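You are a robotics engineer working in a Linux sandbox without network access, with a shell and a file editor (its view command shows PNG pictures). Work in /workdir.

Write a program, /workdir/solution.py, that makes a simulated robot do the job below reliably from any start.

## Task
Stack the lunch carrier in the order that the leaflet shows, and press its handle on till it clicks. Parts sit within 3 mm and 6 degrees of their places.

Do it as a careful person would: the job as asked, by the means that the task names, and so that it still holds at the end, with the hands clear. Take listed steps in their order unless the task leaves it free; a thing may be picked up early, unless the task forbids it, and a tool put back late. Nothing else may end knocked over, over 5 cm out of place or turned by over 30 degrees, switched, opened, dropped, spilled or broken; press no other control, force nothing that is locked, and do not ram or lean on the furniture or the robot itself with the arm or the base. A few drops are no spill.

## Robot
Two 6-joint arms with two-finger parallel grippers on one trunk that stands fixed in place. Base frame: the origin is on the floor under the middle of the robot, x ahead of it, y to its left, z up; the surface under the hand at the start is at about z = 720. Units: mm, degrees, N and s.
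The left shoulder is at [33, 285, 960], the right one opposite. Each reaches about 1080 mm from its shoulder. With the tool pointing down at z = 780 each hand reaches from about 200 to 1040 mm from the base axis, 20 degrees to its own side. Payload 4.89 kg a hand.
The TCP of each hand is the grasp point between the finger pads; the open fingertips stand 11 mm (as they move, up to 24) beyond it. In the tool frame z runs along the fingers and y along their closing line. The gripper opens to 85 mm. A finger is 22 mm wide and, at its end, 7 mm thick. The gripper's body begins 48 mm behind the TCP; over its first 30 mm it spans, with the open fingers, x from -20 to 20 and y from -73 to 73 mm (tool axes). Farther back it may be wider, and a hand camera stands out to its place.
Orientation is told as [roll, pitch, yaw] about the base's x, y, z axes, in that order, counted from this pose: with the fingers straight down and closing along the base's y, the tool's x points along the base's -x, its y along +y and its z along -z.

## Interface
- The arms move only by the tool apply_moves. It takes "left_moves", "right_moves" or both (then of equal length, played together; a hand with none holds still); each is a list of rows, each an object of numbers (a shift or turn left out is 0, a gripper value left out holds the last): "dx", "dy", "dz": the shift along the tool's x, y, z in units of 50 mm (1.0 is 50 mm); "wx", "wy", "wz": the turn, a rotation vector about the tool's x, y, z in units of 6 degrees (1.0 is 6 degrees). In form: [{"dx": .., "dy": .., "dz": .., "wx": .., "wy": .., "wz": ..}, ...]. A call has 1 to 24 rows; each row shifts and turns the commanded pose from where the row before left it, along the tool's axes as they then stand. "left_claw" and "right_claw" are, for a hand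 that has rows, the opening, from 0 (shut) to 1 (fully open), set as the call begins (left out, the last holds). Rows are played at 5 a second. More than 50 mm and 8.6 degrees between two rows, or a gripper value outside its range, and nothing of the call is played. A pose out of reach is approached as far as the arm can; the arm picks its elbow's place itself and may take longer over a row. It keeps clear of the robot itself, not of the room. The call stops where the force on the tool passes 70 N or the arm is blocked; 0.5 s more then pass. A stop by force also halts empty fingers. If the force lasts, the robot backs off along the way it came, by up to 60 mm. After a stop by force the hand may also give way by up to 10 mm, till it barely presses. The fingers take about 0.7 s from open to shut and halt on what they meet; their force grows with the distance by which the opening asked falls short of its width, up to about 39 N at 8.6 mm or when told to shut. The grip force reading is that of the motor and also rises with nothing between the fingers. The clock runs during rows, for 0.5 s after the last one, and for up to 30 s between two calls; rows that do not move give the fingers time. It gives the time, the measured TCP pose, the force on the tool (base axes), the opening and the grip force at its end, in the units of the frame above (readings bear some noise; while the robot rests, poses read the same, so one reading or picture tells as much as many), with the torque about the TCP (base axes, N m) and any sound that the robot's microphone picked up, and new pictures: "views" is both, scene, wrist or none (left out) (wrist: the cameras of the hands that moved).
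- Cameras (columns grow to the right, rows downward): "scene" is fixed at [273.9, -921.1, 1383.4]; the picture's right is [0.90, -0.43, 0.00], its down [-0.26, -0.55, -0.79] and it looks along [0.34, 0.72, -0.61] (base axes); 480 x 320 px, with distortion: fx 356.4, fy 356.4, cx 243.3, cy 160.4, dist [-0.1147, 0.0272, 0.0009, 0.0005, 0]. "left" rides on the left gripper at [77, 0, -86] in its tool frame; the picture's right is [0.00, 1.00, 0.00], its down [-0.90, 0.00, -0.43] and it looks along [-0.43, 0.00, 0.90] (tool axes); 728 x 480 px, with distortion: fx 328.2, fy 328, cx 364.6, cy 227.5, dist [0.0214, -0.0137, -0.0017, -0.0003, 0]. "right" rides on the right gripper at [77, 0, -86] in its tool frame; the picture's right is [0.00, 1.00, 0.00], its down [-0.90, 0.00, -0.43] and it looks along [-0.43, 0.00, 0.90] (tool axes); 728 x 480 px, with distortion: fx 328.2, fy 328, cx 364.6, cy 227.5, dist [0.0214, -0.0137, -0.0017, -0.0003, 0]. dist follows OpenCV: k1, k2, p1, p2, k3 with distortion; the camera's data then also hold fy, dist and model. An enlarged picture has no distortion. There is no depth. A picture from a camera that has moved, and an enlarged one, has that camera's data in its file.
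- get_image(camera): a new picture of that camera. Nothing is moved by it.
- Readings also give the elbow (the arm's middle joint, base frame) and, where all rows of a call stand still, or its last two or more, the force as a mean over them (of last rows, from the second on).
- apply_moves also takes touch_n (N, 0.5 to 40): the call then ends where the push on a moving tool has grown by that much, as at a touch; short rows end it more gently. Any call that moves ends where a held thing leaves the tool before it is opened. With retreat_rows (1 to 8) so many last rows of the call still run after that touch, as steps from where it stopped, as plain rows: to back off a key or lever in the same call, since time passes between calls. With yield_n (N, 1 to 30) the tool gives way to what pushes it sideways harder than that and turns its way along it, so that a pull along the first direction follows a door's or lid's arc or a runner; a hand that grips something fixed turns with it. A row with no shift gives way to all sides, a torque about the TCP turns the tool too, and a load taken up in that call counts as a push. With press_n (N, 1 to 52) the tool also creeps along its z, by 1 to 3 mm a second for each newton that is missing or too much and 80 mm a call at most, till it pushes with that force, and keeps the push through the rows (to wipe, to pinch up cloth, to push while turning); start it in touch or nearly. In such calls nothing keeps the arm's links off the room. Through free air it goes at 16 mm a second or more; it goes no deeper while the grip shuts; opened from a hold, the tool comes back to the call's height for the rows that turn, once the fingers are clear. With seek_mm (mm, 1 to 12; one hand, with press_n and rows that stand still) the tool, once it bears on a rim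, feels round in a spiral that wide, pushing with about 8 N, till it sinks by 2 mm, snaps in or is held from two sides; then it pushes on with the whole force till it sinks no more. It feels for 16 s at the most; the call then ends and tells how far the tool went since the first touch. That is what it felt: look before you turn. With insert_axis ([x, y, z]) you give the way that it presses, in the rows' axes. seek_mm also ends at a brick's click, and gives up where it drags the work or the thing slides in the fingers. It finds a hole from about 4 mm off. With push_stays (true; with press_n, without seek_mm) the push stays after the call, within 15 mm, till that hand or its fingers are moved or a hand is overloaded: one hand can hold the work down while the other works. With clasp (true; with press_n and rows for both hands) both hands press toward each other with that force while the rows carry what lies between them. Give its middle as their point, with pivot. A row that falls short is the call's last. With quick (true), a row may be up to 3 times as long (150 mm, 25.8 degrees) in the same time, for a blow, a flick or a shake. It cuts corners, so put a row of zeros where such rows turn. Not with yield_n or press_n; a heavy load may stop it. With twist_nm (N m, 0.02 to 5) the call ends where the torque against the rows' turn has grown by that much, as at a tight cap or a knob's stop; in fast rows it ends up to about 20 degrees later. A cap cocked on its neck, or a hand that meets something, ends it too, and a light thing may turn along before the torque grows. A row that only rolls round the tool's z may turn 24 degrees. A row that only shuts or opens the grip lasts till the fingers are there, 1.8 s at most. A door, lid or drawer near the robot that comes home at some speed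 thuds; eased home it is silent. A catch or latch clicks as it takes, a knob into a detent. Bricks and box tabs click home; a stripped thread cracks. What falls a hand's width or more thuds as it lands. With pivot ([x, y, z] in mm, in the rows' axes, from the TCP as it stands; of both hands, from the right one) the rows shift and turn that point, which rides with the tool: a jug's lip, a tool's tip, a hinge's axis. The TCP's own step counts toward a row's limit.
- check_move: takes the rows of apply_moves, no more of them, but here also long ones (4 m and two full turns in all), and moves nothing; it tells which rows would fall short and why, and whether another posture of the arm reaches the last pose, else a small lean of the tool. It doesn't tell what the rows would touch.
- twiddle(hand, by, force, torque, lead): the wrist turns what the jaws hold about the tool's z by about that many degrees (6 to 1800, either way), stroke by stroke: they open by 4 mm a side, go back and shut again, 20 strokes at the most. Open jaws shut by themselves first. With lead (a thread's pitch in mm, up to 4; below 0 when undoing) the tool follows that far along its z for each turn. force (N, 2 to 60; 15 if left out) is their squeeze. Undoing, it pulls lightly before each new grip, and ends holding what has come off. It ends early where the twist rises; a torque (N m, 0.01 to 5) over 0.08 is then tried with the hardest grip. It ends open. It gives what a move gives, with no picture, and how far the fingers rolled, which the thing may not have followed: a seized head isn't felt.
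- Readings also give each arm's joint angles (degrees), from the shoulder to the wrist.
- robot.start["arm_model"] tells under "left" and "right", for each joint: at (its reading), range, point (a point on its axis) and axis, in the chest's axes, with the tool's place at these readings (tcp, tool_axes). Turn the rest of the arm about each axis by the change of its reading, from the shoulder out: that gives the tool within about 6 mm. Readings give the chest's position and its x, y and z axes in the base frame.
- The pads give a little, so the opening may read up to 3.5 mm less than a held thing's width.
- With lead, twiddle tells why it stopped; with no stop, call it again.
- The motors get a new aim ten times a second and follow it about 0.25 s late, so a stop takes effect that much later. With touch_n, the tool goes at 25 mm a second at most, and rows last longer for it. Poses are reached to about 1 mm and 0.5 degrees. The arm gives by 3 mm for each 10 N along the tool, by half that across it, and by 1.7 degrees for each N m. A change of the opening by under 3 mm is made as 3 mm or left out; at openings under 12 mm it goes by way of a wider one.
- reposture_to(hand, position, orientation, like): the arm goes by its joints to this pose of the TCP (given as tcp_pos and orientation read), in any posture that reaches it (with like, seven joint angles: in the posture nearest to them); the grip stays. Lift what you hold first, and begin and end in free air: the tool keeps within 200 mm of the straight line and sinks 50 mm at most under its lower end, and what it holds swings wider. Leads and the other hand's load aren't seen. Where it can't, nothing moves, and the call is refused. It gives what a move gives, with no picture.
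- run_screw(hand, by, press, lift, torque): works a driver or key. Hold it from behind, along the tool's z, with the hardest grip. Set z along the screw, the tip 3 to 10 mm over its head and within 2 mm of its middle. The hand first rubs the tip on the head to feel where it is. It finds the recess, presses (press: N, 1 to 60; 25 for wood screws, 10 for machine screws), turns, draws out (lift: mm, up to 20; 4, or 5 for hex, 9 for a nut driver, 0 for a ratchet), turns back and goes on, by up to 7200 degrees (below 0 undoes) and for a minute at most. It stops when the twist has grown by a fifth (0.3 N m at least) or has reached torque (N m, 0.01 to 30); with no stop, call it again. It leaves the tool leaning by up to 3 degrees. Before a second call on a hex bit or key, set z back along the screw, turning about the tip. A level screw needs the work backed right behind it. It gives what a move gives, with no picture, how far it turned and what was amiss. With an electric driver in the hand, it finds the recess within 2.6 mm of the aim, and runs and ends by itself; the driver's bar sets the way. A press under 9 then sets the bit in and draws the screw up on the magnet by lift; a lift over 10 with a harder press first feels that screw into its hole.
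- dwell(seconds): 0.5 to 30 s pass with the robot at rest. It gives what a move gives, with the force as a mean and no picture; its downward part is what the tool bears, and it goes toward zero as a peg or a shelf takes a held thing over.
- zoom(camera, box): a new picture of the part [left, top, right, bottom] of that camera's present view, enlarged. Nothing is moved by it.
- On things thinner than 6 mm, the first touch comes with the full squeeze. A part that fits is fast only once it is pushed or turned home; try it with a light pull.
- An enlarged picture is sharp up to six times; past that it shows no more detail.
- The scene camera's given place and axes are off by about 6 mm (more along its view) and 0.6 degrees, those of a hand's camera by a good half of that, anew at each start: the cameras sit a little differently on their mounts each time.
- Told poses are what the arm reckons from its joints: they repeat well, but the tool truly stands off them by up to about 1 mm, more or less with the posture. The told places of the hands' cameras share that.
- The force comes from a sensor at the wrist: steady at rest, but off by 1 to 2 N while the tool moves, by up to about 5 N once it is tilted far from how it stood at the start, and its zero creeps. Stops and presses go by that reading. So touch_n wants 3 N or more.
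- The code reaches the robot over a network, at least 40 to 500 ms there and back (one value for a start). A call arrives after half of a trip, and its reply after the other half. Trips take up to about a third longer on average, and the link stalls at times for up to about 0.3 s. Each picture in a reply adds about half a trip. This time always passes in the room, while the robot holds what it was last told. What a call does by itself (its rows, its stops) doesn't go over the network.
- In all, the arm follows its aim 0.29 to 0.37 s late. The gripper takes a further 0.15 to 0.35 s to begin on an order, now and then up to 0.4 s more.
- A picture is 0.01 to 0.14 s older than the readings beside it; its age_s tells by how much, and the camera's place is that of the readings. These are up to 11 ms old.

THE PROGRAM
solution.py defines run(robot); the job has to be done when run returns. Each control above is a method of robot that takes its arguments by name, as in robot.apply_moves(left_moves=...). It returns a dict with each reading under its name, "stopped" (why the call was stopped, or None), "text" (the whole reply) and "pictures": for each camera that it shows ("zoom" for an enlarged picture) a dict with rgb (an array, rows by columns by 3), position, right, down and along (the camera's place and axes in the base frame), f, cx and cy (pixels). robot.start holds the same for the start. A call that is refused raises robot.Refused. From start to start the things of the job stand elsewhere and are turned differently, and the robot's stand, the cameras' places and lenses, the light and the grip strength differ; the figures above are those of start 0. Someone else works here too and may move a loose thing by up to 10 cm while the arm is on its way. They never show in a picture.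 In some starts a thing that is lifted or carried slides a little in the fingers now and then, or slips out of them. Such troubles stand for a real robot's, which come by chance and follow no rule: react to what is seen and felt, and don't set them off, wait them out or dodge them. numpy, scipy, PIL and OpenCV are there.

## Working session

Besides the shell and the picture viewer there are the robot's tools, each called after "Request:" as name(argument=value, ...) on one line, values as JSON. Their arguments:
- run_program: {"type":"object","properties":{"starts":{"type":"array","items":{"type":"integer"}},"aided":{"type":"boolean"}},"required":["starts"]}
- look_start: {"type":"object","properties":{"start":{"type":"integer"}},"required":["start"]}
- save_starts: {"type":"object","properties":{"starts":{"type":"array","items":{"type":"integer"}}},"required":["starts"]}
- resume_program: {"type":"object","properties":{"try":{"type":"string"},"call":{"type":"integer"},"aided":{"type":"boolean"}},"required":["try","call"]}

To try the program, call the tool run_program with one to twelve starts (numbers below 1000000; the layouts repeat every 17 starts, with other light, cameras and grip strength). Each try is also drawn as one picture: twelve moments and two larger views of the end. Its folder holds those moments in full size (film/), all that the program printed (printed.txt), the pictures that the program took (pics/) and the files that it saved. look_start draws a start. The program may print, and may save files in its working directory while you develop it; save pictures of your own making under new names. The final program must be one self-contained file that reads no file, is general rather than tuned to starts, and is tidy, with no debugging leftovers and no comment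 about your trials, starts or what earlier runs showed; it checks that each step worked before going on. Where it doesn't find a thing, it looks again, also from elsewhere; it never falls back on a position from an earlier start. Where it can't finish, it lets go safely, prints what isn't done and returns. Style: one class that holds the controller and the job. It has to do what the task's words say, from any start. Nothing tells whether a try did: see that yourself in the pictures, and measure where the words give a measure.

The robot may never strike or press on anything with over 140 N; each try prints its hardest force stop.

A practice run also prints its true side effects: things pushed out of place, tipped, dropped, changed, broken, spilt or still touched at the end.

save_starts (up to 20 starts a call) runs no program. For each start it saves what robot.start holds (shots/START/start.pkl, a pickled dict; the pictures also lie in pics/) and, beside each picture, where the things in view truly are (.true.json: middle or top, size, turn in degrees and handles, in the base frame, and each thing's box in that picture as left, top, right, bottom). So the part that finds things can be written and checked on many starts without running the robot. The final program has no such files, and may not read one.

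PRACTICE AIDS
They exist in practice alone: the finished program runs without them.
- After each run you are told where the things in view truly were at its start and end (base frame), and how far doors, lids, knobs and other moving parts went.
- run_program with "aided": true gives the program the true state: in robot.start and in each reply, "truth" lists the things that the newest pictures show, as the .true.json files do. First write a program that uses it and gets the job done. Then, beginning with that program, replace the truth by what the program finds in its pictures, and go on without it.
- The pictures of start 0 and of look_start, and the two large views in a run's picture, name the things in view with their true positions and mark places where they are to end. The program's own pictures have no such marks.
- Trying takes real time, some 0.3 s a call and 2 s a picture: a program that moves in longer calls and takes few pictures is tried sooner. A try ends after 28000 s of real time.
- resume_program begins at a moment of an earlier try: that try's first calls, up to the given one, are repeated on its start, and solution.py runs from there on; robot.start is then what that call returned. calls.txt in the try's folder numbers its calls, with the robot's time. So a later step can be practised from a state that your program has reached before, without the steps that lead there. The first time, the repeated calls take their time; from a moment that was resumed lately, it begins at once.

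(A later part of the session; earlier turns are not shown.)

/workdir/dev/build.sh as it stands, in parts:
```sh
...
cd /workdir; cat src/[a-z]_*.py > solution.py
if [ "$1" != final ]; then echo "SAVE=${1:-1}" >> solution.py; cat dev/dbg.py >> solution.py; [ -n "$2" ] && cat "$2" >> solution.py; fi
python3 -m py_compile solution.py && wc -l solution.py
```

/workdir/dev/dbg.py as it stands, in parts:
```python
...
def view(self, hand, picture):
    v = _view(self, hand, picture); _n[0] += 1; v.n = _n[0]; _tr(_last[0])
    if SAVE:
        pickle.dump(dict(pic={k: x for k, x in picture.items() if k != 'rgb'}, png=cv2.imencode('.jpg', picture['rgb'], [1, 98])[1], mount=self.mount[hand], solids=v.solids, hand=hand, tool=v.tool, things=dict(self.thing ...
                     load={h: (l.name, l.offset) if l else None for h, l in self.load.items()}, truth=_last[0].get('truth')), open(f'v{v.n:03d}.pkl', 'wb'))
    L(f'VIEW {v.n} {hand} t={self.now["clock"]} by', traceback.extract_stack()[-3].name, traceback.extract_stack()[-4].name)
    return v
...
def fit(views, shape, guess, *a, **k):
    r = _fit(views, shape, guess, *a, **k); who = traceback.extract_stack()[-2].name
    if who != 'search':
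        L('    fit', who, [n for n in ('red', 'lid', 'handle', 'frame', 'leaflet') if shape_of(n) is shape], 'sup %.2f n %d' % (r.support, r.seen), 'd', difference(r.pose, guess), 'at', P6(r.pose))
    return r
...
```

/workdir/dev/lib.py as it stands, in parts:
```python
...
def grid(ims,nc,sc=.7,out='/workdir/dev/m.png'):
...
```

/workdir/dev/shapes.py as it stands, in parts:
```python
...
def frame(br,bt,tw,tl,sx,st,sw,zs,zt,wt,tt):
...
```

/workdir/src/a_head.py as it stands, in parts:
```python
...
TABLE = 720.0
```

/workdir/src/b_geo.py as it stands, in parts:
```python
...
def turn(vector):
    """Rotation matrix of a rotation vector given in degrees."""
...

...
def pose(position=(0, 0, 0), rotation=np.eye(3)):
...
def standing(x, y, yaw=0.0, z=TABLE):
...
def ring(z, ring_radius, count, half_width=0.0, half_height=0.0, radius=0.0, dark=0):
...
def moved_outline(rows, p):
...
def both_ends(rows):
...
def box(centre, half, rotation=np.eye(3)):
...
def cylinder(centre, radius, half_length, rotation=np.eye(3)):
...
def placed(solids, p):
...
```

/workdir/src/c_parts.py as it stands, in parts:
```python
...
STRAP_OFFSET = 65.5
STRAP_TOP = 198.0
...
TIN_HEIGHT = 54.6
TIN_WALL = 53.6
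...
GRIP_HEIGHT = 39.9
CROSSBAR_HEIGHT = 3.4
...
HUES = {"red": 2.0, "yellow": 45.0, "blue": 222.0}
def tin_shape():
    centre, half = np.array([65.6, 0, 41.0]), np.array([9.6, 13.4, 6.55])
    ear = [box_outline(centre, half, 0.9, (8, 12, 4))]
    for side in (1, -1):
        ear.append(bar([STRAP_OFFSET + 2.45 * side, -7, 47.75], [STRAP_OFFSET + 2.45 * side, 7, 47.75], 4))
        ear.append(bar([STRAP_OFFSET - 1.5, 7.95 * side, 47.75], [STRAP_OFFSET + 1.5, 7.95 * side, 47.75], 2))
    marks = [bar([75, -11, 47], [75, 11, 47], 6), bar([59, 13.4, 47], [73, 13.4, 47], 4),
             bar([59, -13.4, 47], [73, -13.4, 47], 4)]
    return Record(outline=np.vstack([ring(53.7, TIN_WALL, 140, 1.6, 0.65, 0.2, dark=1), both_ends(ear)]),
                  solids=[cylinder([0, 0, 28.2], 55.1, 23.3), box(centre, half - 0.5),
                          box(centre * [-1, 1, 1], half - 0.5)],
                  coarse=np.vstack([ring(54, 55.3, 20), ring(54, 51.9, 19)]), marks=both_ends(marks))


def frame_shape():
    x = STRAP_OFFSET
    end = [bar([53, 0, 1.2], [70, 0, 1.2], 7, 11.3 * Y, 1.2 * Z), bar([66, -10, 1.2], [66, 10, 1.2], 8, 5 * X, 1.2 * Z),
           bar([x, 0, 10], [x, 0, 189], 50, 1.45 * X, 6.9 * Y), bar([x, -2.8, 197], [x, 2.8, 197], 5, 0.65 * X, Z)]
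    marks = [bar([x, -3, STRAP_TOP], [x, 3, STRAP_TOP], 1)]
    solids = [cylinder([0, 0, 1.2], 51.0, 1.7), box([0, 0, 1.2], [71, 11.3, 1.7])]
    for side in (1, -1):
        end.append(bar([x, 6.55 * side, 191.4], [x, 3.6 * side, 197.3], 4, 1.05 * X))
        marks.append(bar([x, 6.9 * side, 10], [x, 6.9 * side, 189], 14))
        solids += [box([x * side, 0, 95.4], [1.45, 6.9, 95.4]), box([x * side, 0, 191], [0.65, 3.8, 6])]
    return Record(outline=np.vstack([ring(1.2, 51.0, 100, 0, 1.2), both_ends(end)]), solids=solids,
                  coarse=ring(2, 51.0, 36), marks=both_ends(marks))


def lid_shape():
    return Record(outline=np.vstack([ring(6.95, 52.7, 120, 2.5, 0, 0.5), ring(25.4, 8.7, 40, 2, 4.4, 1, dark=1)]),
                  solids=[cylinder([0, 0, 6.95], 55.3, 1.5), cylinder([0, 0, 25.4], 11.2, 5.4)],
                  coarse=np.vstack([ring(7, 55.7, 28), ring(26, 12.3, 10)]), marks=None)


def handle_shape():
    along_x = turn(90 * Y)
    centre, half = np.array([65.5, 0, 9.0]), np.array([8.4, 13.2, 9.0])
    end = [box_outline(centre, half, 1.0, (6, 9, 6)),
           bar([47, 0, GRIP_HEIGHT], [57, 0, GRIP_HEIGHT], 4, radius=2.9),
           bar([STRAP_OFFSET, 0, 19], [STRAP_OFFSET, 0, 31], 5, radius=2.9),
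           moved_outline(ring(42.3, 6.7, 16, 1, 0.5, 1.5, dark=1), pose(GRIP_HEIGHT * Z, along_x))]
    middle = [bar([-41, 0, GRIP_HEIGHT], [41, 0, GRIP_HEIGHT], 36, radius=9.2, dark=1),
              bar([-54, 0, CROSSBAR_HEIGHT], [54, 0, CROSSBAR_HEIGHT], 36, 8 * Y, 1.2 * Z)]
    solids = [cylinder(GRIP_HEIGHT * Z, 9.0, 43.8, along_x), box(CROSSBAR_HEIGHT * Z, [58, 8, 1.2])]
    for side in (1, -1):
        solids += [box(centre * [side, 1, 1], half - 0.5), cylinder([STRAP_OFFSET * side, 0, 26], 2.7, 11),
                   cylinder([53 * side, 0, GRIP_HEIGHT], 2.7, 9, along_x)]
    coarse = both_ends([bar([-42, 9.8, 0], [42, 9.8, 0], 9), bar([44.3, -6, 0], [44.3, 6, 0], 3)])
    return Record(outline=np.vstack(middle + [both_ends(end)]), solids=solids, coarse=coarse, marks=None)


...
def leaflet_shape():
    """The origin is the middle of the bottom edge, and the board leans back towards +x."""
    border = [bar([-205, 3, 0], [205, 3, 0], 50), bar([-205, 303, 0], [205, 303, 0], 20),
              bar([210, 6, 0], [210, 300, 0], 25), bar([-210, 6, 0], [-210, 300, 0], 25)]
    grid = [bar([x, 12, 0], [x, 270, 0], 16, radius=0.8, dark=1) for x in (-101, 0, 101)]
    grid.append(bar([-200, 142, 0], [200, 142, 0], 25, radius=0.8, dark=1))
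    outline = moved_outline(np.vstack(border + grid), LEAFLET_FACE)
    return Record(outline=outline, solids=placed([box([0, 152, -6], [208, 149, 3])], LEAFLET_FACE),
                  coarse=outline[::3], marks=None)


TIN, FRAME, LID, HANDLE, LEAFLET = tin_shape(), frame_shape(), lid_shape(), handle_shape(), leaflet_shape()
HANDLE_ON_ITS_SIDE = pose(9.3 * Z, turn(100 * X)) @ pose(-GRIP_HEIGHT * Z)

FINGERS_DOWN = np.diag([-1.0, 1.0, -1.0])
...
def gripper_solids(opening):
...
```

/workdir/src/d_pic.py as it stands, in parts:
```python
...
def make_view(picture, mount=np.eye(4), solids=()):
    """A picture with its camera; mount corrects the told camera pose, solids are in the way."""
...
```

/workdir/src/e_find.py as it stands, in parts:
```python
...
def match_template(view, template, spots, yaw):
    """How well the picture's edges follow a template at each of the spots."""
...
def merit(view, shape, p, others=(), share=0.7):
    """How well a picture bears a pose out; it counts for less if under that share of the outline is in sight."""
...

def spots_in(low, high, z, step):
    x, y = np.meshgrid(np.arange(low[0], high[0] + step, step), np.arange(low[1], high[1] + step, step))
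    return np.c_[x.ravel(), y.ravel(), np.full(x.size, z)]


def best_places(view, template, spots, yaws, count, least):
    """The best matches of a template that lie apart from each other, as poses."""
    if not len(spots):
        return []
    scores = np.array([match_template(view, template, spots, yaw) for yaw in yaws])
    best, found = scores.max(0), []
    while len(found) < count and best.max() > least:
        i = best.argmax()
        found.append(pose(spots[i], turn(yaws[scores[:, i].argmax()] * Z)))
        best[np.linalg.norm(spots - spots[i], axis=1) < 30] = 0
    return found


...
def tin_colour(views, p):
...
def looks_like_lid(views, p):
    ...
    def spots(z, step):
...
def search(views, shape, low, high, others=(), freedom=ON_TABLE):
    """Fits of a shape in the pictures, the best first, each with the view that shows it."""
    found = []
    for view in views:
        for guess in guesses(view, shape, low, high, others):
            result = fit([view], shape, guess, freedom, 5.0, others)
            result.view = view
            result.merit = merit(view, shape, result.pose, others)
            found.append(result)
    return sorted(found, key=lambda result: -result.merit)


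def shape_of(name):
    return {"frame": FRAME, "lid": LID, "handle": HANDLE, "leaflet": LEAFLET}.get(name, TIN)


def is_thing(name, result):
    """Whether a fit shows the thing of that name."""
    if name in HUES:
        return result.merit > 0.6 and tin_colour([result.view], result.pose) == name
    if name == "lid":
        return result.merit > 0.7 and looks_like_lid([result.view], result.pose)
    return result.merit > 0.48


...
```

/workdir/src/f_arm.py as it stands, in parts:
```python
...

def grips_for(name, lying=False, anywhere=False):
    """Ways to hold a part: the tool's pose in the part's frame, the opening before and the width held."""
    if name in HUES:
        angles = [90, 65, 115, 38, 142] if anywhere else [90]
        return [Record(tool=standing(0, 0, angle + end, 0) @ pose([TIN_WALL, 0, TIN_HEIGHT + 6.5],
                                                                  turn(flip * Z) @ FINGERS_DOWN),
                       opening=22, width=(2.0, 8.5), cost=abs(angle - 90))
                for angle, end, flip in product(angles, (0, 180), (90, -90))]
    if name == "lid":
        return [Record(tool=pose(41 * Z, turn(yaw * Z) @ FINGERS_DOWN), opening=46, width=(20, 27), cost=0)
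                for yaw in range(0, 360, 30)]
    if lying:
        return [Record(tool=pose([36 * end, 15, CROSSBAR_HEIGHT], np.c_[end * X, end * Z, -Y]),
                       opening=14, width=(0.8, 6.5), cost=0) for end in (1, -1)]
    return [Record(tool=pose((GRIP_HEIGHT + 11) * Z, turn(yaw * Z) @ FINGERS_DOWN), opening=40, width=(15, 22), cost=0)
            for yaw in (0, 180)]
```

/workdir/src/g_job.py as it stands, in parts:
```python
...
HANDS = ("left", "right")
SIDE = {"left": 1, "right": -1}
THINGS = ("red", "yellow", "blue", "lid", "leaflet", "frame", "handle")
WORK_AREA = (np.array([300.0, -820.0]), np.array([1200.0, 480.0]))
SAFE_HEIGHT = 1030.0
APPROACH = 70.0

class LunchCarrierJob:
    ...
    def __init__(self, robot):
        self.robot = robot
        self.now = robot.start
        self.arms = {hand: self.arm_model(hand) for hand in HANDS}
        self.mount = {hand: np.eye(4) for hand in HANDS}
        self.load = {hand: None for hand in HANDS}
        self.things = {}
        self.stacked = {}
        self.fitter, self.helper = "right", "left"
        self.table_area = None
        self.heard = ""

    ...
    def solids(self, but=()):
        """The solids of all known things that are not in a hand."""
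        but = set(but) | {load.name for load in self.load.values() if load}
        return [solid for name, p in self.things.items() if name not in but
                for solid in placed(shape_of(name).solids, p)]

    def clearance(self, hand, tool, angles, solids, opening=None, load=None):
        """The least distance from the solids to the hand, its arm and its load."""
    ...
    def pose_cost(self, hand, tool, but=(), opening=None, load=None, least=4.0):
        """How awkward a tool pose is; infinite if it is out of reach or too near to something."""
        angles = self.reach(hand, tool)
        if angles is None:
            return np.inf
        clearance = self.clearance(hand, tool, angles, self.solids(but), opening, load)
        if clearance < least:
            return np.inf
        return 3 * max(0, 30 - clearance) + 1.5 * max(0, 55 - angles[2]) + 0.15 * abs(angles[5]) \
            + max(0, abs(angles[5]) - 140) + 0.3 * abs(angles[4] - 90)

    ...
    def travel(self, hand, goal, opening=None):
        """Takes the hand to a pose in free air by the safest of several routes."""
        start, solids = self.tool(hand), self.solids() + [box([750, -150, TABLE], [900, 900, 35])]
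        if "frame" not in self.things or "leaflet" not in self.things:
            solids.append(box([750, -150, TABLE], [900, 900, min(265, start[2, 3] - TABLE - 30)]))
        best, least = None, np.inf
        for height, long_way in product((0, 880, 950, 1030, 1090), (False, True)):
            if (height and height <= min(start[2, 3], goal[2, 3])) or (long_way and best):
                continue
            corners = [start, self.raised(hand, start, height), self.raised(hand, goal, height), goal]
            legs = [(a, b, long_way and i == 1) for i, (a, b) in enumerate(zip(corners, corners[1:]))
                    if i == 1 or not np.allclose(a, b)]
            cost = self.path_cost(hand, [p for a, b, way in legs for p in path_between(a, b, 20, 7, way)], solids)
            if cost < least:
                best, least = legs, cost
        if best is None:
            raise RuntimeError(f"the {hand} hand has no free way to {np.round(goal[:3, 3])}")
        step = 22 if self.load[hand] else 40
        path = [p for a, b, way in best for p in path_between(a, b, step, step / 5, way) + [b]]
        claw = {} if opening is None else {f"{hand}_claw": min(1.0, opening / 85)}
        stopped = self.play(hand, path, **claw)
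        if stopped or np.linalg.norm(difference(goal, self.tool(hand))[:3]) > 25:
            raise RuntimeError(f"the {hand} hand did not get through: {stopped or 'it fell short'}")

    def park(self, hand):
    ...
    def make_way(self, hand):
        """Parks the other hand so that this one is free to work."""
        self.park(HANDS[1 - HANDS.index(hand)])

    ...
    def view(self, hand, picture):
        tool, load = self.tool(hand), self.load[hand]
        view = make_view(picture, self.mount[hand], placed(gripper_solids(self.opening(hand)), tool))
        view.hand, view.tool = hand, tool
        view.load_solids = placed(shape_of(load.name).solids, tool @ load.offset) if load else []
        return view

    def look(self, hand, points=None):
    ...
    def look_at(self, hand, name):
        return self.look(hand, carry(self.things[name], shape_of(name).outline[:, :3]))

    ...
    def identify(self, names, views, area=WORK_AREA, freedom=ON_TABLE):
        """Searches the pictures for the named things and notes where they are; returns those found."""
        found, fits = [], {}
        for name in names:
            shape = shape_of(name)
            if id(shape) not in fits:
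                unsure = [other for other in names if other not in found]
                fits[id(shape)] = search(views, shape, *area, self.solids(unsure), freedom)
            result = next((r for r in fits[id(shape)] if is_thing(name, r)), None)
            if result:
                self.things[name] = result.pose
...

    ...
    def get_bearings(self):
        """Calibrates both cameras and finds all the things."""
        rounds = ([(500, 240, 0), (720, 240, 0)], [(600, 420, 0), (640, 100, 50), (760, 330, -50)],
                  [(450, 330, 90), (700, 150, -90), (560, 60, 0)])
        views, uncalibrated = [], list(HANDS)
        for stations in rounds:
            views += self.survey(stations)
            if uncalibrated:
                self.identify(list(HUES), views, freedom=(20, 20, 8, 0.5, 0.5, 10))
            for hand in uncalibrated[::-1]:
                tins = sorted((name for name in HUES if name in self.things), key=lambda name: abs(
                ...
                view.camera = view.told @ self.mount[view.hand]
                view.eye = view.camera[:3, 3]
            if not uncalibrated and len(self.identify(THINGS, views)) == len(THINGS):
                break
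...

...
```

View /workdir/runs/006_start1/film.png

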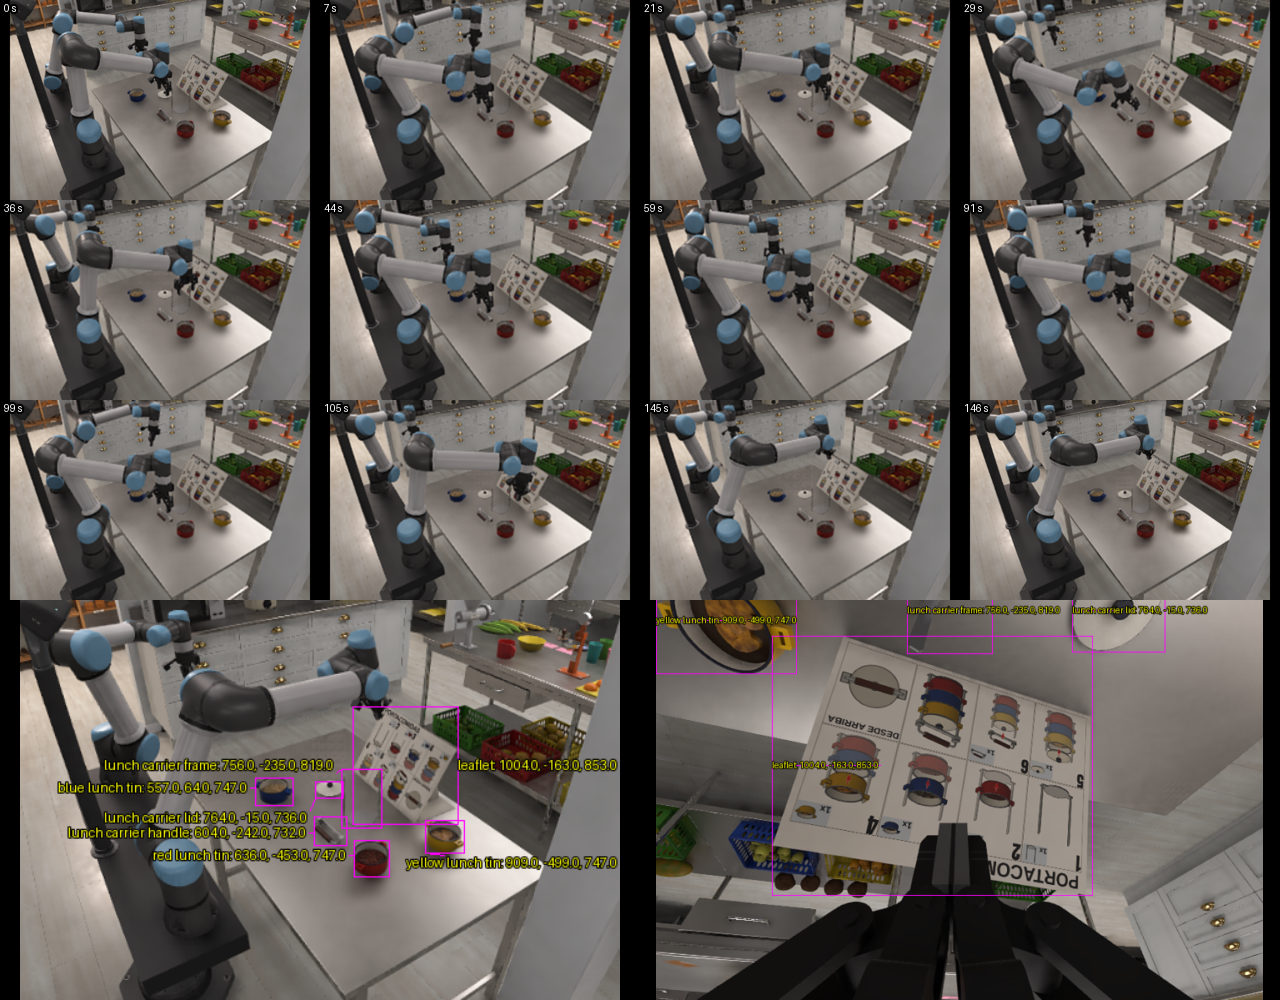

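```bash
cd /workdir; python3 - <<'E'
import pickle,numpy as np
d=pickle.load(open('shots/1/start.pkl','rb'))
print(d.keys()); print(d['arm_model']['right']['range'], d['arm_model']['right']['at'])
E
cat > dev/prof.py <<'E'
exec(open('/workdir/dev/lib.py').read())
import cProfile,pstats
def load(run,n,mount=None):
    d=pickle.load(open(f'/workdir/runs/{run}/v{n:03d}.pkl','rb')); pic=dict(d['pic'],rgb=cv2.imdecode(d['png'],1))
    v=make_view(pic,d['mount'] if mount is None else mount[d['hand']],d['solids']); v.d=d; return v
m={'right':load('006_start1',21).d['mount'],'left':load('006_start1',15).d['mount']}
views=[load('006_start1',i,m) for i in (1,2,3,4)]
A=(np.array([300.0, -820.0]), np.array([1200.0, 480.0]))
for n in ('red','lid','leaflet','frame','handle'):
    t=time.time(); r=search(views,shape_of(n),*A); print(n,round(time.time()-t,1),len(r),[(round(x.merit,2),np.round(x.pose[:2,3]).tolist(),tin_colour([x.view],x.pose)) for x in r[:9]])
grid([np.clip(v.image[...,::-1],0,255).astype(np.uint8) for v in views],2,.9)
E
python3 dev/prof.py
```

```text
dict_keys(['stopped', 'text', 'clock', 'left_tcp_pos', 'left_orientation', 'left_wrist_force', 'left_torque', 'left_gripper_width', 'left_grip_force', 'left_joint angles', 'left_elbow', 'right_tcp_pos', 'right_orientation', 'right_wrist_force', 'right_torque', 'right_gripper_width', 'right_grip_force', 'right_joint angles', 'right_elbow', 'chest position', 'chest axes', 'pictures', 'arm_model'])
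[[-170.0, 170.0], [-95.0, 112.0], [0.0, 0.0], [2.0, 164.0], [-66.0, 273.0], [-170.0, 170.0], [-175.0, 175.0]] [-3.12, 3.95, 0.0, 107.83, 111.84, 89.99, -3.11]
red 3.2 32 [(np.float64(0.88), [636.0, -452.0], 'red'), (np.float64(0.87), [558.0, 63.0], 'blue'), (np.float64(0.86), [555.0, 63.0], 'blue'), (np.float64(0.85), [555.0, 61.0], 'blue'), (np.float64(0.81), [632.0, -447.0], 'red'), (np.float64(0.79), [907.0, -497.0], 'yellow'), (np.float64(0.77), [635.0, -451.0], 'red'), (np.float64(0.73), [555.0, 63.0], None), (np.float64(0.67), [636.0, -451.0], None)]
lid 2.2 16 [(np.float64(0.99), [763.0, -16.0], None), (np.float64(0.91), [763.0, -13.0], None), (np.float64(0.89), [761.0, -14.0], None), (np.float64(0.67), [562.0, 60.0], None), (np.float64(0.66), [631.0, -458.0], None), (np.float64(0.62), [552.0, 61.0], None), (np.float64(0.51), [633.0, -449.0], None), (np.float64(0.49), [649.0, -458.0], 'red'), (np.float64(0.44), [654.0, -498.0], None)]
leaflet 23.9 8 [(np.float64(0.93), [904.0, -157.0], None), (np.float64(0.8), [905.0, -157.0], None), (np.float64(0.7), [898.0, -258.0], None), (np.float64(0.61), [911.0, -56.0], None), (np.float64(0.34), [302.0, -177.0], None), (np.float64(0.33), [303.0, 288.0], None), (np.float64(0.28), [302.0, 179.0], None), (np.float64(0.22), [302.0, -278.0], None)]
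frame 2.7 32 [(np.float64(0.76), [755.0, -234.0], None), (np.float64(0.76), [755.0, -234.0], None), (np.float64(0.71), [755.0, -234.0], None), (np.float64(0.65), [752.0, -234.0], None), (np.float64(0.51), [757.0, -234.0], None), (np.float64(0.48), [564.0, 60.0], None), (np.float64(0.45), [752.0, -234.0], None), (np.float64(0.41), [563.0, 60.0], None), (np.float64(0.4), [548.0, 35.0], None)]
handle 3.7 24 [(np.float64(0.82), [626.0, -239.0], None), (np.float64(0.8), [628.0, -239.0], None), (np.float64(0.76), [627.0, -242.0], None), (np.float64(0.68), [628.0, -240.0], None), (np.float64(0.48), [594.0, -249.0], None), (np.float64(0.45), [594.0, -220.0], None), (np.float64(0.43), [548.0, -245.0], None), (np.float64(0.42), [577.0, -220.0], None), (np.float64(0.41), [578.0, -251.0], None)]
```

View /workdir/dev/m.png

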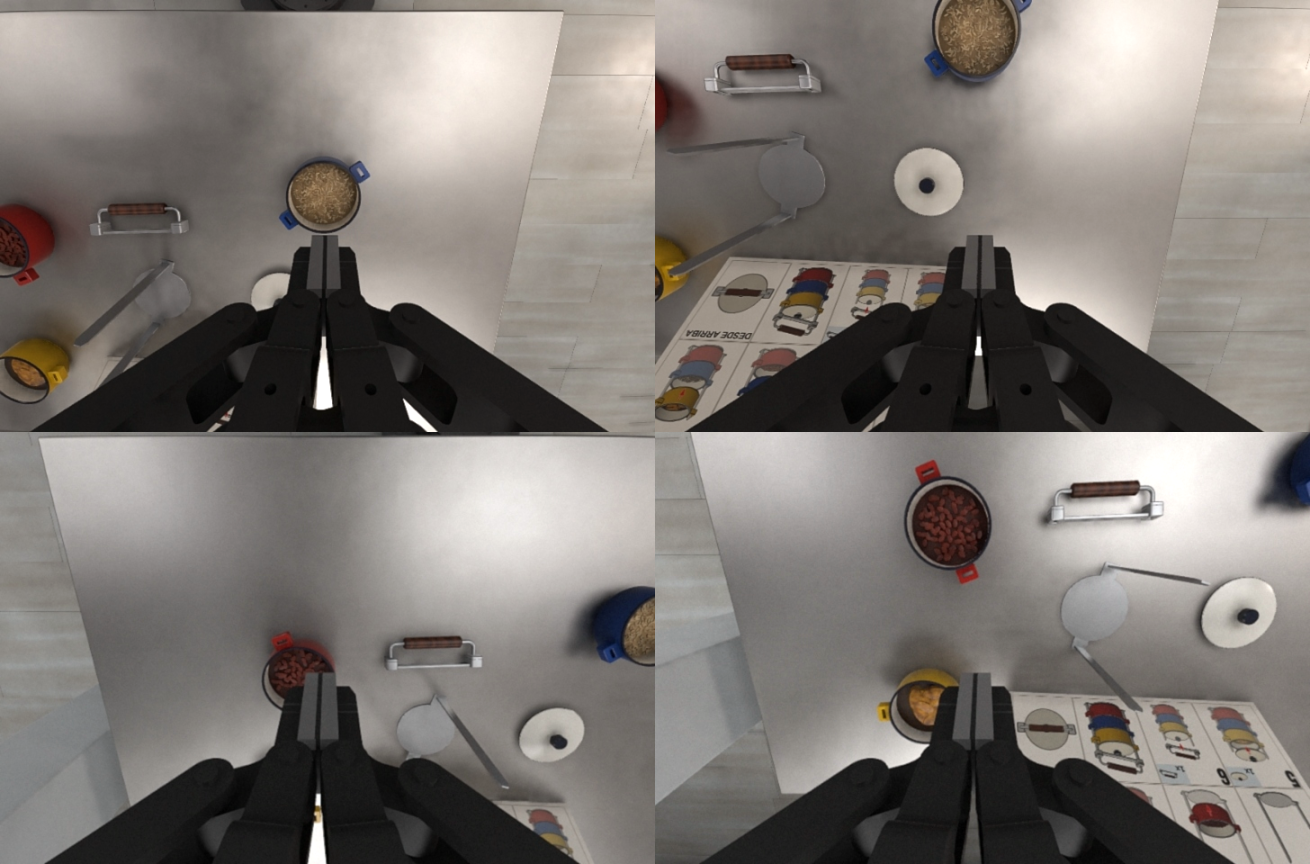

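```bash
cd /workdir; python3 - <<'E'
s=open('src/e_find.py').read()
s=s.replace('''    scores = np.array([match_template(view, template, spots, yaw) for yaw in yaws])
    best, found''','''    scores = np.zeros((len(yaws), len(spots)))
    for row, yaw in zip(scores, yaws):
        likely = np.argsort(-match_template(view, template[::4], spots, yaw))[:max(1500, len(spots) // 12)]
        row[likely] = match_template(view, template, spots[likely], yaw)
    best, found''')
s=s.replace('''            result = fit([view], shape, guess, freedom, 5.0, others)
            result.view = view
            result.merit = merit(view, shape, result.pose, others)
            found.append(result)
    return sorted''','''            found.append(rated_fit(view, shape, guess, freedom, 5.0, others))
    return sorted''')
s=s.replace('''def spots_in(''','''def rated_fit(view, shape, guess, freedom, reach, others=(), **options):
    """A fit to one picture, with that picture, the fit's merit and whether that is good enough."""
    result = fit([view], shape, guess, freedom, reach, others, **options)
    result.view, result.merit = view, merit(view, shape, result.pose, others)
    result.good = result.merit > shape.least_merit
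    return result


def spots_in(''')
s=s.replace('''    if name in HUES:
        return result.merit > 0.6 and tin_colour([result.view], result.pose) == name
    if name == "lid":
        return result.merit > 0.7 and looks_like_lid([result.view], result.pose)
    return result.merit > 0.48
''','''    if name in HUES:
        return result.good and tin_colour([result.view], result.pose) == name
    return result.good and (name != "lid" or looks_like_lid([result.view], result.pose))
''')
s=s.replace('''def shape_of(name):
    return {"frame": FRAME, "lid": LID, "handle": HANDLE, "leaflet": LEAFLET}.get(name, TIN)


''','')
open('src/e_find.py','w').write(s)

s=open('src/c_parts.py').read()
s=s.replace("coarse=np.vstack([ring(54, 55.3, 20), ring(54, 51.9, 19)]), marks=both_ends(marks))","coarse=np.vstack([ring(54, 55.3, 20), ring(54, 51.9, 19)]), marks=both_ends(marks), least_merit=0.6)")
s=s.replace("coarse=ring(2, 51.0, 36), marks=both_ends(marks))","coarse=ring(2, 51.0, 36), marks=both_ends(marks), least_merit=0.48)")
s=s.replace("ring(26, 12.3, 10)]), marks=None)","ring(26, 12.3, 10)]), marks=None, least_merit=0.7)")
s=s.replace("    return Record(outline=np.vstack(middle + [both_ends(end)]), solids=solids, coarse=coarse, marks=None)","    return Record(outline=np.vstack(middle + [both_ends(end)]), solids=solids, coarse=coarse, marks=None,\n                  least_merit=0.48)")
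s=s.replace("coarse=outline[::3], marks=None)","coarse=outline[::3], marks=None, least_merit=0.48)")
s=s.replace('''HANDLE_ON_ITS_SIDE = pose(9.3 * Z, turn(100 * X)) @ pose(-GRIP_HEIGHT * Z)
''','''SHAPES = {"frame": FRAME, "lid": LID, "handle": HANDLE, "leaflet": LEAFLET, **dict.fromkeys(HUES, TIN)}
HANDLE_ON_ITS_SIDE = pose(9.3 * Z, turn(100 * X)) @ pose(-GRIP_HEIGHT * Z)


def carrier_shape(stacked):
    """The frame together with the parts on it, which are given by their poses in the frame."""
    tins = [p for name, p in stacked.items() if name in HUES]
    if not tins:
        return FRAME
    straps = FRAME.outline[FRAME.outline[:, 2] > tins[-1][2, 3] + TIN_HEIGHT]
    outline = [straps, moved_outline(TIN.outline, tins[-1])]
    outline += [moved_outline(SHAPES[name].outline, p) for name, p in stacked.items() if name not in HUES]
    top = "lid" if "lid" in stacked else list(stacked)[-1]
    solids = FRAME.solids + [solid for name, p in stacked.items() for solid in placed(SHAPES[name].solids, p)]
    return Record(outline=np.vstack(outline), solids=solids, coarse=moved_outline(SHAPES[top].coarse, stacked[top]),
                  marks=moved_outline(TIN.marks, tins[-1]), least_merit=0.5)

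''')
open('src/c_parts.py','w').write(s)

s=open('src/f_arm.py').read()
s=s.replace("shape_of(name)","SHAPES[name]")
i=s.index('def grips_for')
s=s[:i]+'''def grips_for(name, lying=False, anyhow=False):
    """Ways to hold a part: the tool's pose in the part's frame, the opening before and the width held.

    With anyhow, grips that only serve to bring the part nearer are included.
    """
    if name in HUES:
        opening, width = 22, (2.0, 8.5)
        tools = [(standing(0, 0, angle + end, 0) @ pose([TIN_WALL, 0, TIN_HEIGHT + 8], turn(flip * Z) @ FINGERS_DOWN),
                  abs(angle - 90))
                 for angle, end, flip in product((90, 65, 115, 38, 142) if anyhow else (90,), (0, 180), (90, -90))]
    elif name == "lid":
        opening, width = 46, (20, 27)
        tools = [(pose(41 * Z, turn(yaw * Z) @ FINGERS_DOWN), 0) for yaw in range(0, 360, 30)]
    elif lying:
        opening, width = 14, (0.8, 6.5)
        tools = [(pose([36 * end, 15, CROSSBAR_HEIGHT], np.c_[end * X, end * Z, -Y]), 0) for end in (1, -1)]
    else:
        opening, width = 40, (15, 22)
        tools = [(pose((GRIP_HEIGHT + 11) * Z, turn(yaw * Z) @ FINGERS_DOWN), 0) for yaw in (0, 180)]
    return [Record(tool=tool @ pose(21 * Z, turn(tilt * Y)) @ pose(-21 * Z), cost=cost + 5 * abs(tilt),
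                   opening=opening, width=width, rest=HANDLE_ON_ITS_SIDE if lying else np.eye(4))
            for (tool, cost), tilt in product(tools, (0, 20, -20) if anyhow else (0,))]


'''
open('src/f_arm.py','w').write(s)

s=open('src/g_job.py').read()
s=s.replace('''        self.things = {}
        self.stacked = {}
''','''        self.shapes = dict(SHAPES)
        self.things = {}
        self.stacked = {}
        self.overviews = []
''')
s=s.replace('''                for solid in placed(shape_of(name).solids, p)]
''','''                for solid in placed(self.shapes[name].solids, p)]

    def obstacles(self, but=()):
        """The solids to keep clear of, with the space between the frame's straps counted as taken."""
        solids = self.solids(but)
        if "frame" in self.things and "frame" not in but:
            solids += placed([cylinder(STRAP_TOP / 2 * Z, STRAP_OFFSET, STRAP_TOP / 2)], self.things["frame"])
        return solids

    def hand_solids(self, hand):
        return placed(gripper_solids(self.opening(hand)), self.tool(hand))

    def load_solids(self, hand):
        load = self.load[hand]
        return placed(SHAPES[load.name].solids, self.tool(hand) @ load.offset) if load else []
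''')
s=s.replace("clearance = self.clearance(hand, tool, angles, self.solids(but), opening, load)","clearance = self.clearance(hand, tool, angles, self.obstacles(but), opening, load)")
s=s.replace('''        start, solids = self.tool(hand), self.solids() + [box([750, -150, TABLE], [900, 900, 35])]
''','''        start = self.tool(hand)
        solids = self.obstacles() + [box([750, -150, TABLE], [900, 900, 30])] + self.load_solids(OTHER[hand])
        solids += self.hand_solids(OTHER[hand]) + placed([box([20, 0, -190], [85, 50, 115])], self.tool(OTHER[hand]))
''')
s=s.replace('''SIDE = {"left": 1, "right": -1}
''','''OTHER = {"left": "right", "right": "left"}
SIDE = {"left": 1, "right": -1}
''')
s=s.replace("self.park(HANDS[1 - HANDS.index(hand)])","self.park(OTHER[hand])")
s=s.replace('''        tool, load = self.tool(hand), self.load[hand]
        view = make_view(picture, self.mount[hand], placed(gripper_solids(self.opening(hand)), tool))
        view.hand, view.tool = hand, tool
        view.load_solids = placed(shape_of(load.name).solids, tool @ load.offset) if load else []
        return view
''','''        view = make_view(picture, self.mount[hand], self.hand_solids("left") + self.hand_solids("right"))
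        view.hand = hand
        return view
''')
s=s.replace("shape_of(name).outline[:, :3]))","self.shapes[name].outline[:, :3]))")
s=s.replace("shape = shape_of(name)","shape = self.shapes[name]")
s=s.replace('''        rounds = ([(500, 240, 0), (720, 240, 0)], [(600, 420, 0), (640, 100, 50), (760, 330, -50)],
                  [(450, 330, 90), (700, 150, -90), (560, 60, 0)])
        views, uncalibrated = [], list(HANDS)
        for stations in rounds:''','''        views, uncalibrated = self.overviews, list(HANDS)
        for stations in SURVEYS:''')
s=s.replace('''            if uncalibrated:
                self.identify(list(HUES), views, freedom=(20, 20, 8, 0.5, 0.5, 10))
''','''            wanted = [name for name in THINGS if uncalibrated or name not in self.things]
            if uncalibrated:
                self.identify(list(HUES), views, freedom=(20, 20, 8, 0.5, 0.5, 10))
''')
s=s.replace('''                view.eye = view.camera[:3, 3]
            if not uncalibrated and len(self.identify(THINGS, views)) == len(THINGS):''','''                view.eye, view.field = view.camera[:3, 3], None
            if not uncalibrated and self.identify(wanted, views) == wanted:''')
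s=s.replace('''SAFE_HEIGHT = 1030.0
''','''SURVEYS = ([(500, 240, 0), (680, 370, 0), (800, 200, 0)], [(560, 420, 0), (640, 100, 50), (760, 330, -50)],
           [(450, 330, 90), (700, 150, -90), (560, 60, 0)])
SAFE_HEIGHT = 1030.0
''')
open('src/g_job.py','w').write(s)
d=open('dev/dbg.py').read()
d=d.replace("tool=v.tool,","tool=self.tool(hand),").replace("shape_of(n) is shape]","SHAPES[n] is shape] or 'carrier'").replace("shape_of(n)","self.shapes[n]")
open('dev/dbg.py','w').write(d)
E
sed -i 's/shape_of(n)/SHAPES[n]/' dev/prof.py; python3 dev/prof.py | cut -c1-300
```

```text
red 1.8 32 [(np.float64(0.88), [636.0, -452.0], 'red'), (np.float64(0.87), [558.0, 63.0], 'blue'), (np.float64(0.86), [555.0, 63.0], 'blue'), (np.float64(0.85), [555.0, 61.0], 'blue'), (np.float64(0.81), [632.0, -447.0], 'red'), (np.float64(0.79), [907.0, -497.0], 'yellow'), (np.float64(0.77), [635.
lid 1.0 16 [(np.float64(0.99), [763.0, -16.0], None), (np.float64(0.91), [763.0, -13.0], None), (np.float64(0.89), [761.0, -14.0], None), (np.float64(0.67), [562.0, 60.0], None), (np.float64(0.66), [631.0, -458.0], None), (np.float64(0.62), [552.0, 61.0], None), (np.float64(0.51), [633.0, -449.0], N
leaflet 6.6 8 [(np.float64(0.93), [904.0, -157.0], None), (np.float64(0.8), [905.0, -157.0], None), (np.float64(0.7), [898.0, -258.0], None), (np.float64(0.61), [911.0, -56.0], None), (np.float64(0.34), [302.0, -177.0], None), (np.float64(0.33), [303.0, 288.0], None), (np.float64(0.28), [302.0, 179.
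frame 1.5 32 [(np.float64(0.76), [755.0, -234.0], None), (np.float64(0.76), [755.0, -234.0], None), (np.float64(0.71), [755.0, -234.0], None), (np.float64(0.65), [752.0, -234.0], None), (np.float64(0.51), [757.0, -234.0], None), (np.float64(0.48), [564.0, 60.0], None), (np.float64(0.45), [752.0, -23
handle 2.9 24 [(np.float64(0.82), [626.0, -239.0], None), (np.float64(0.8), [628.0, -239.0], None), (np.float64(0.76), [627.0, -242.0], None), (np.float64(0.68), [628.0, -240.0], None), (np.float64(0.48), [594.0, -249.0], None), (np.float64(0.45), [594.0, -220.0], None), (np.float64(0.43), [548.0, -
```

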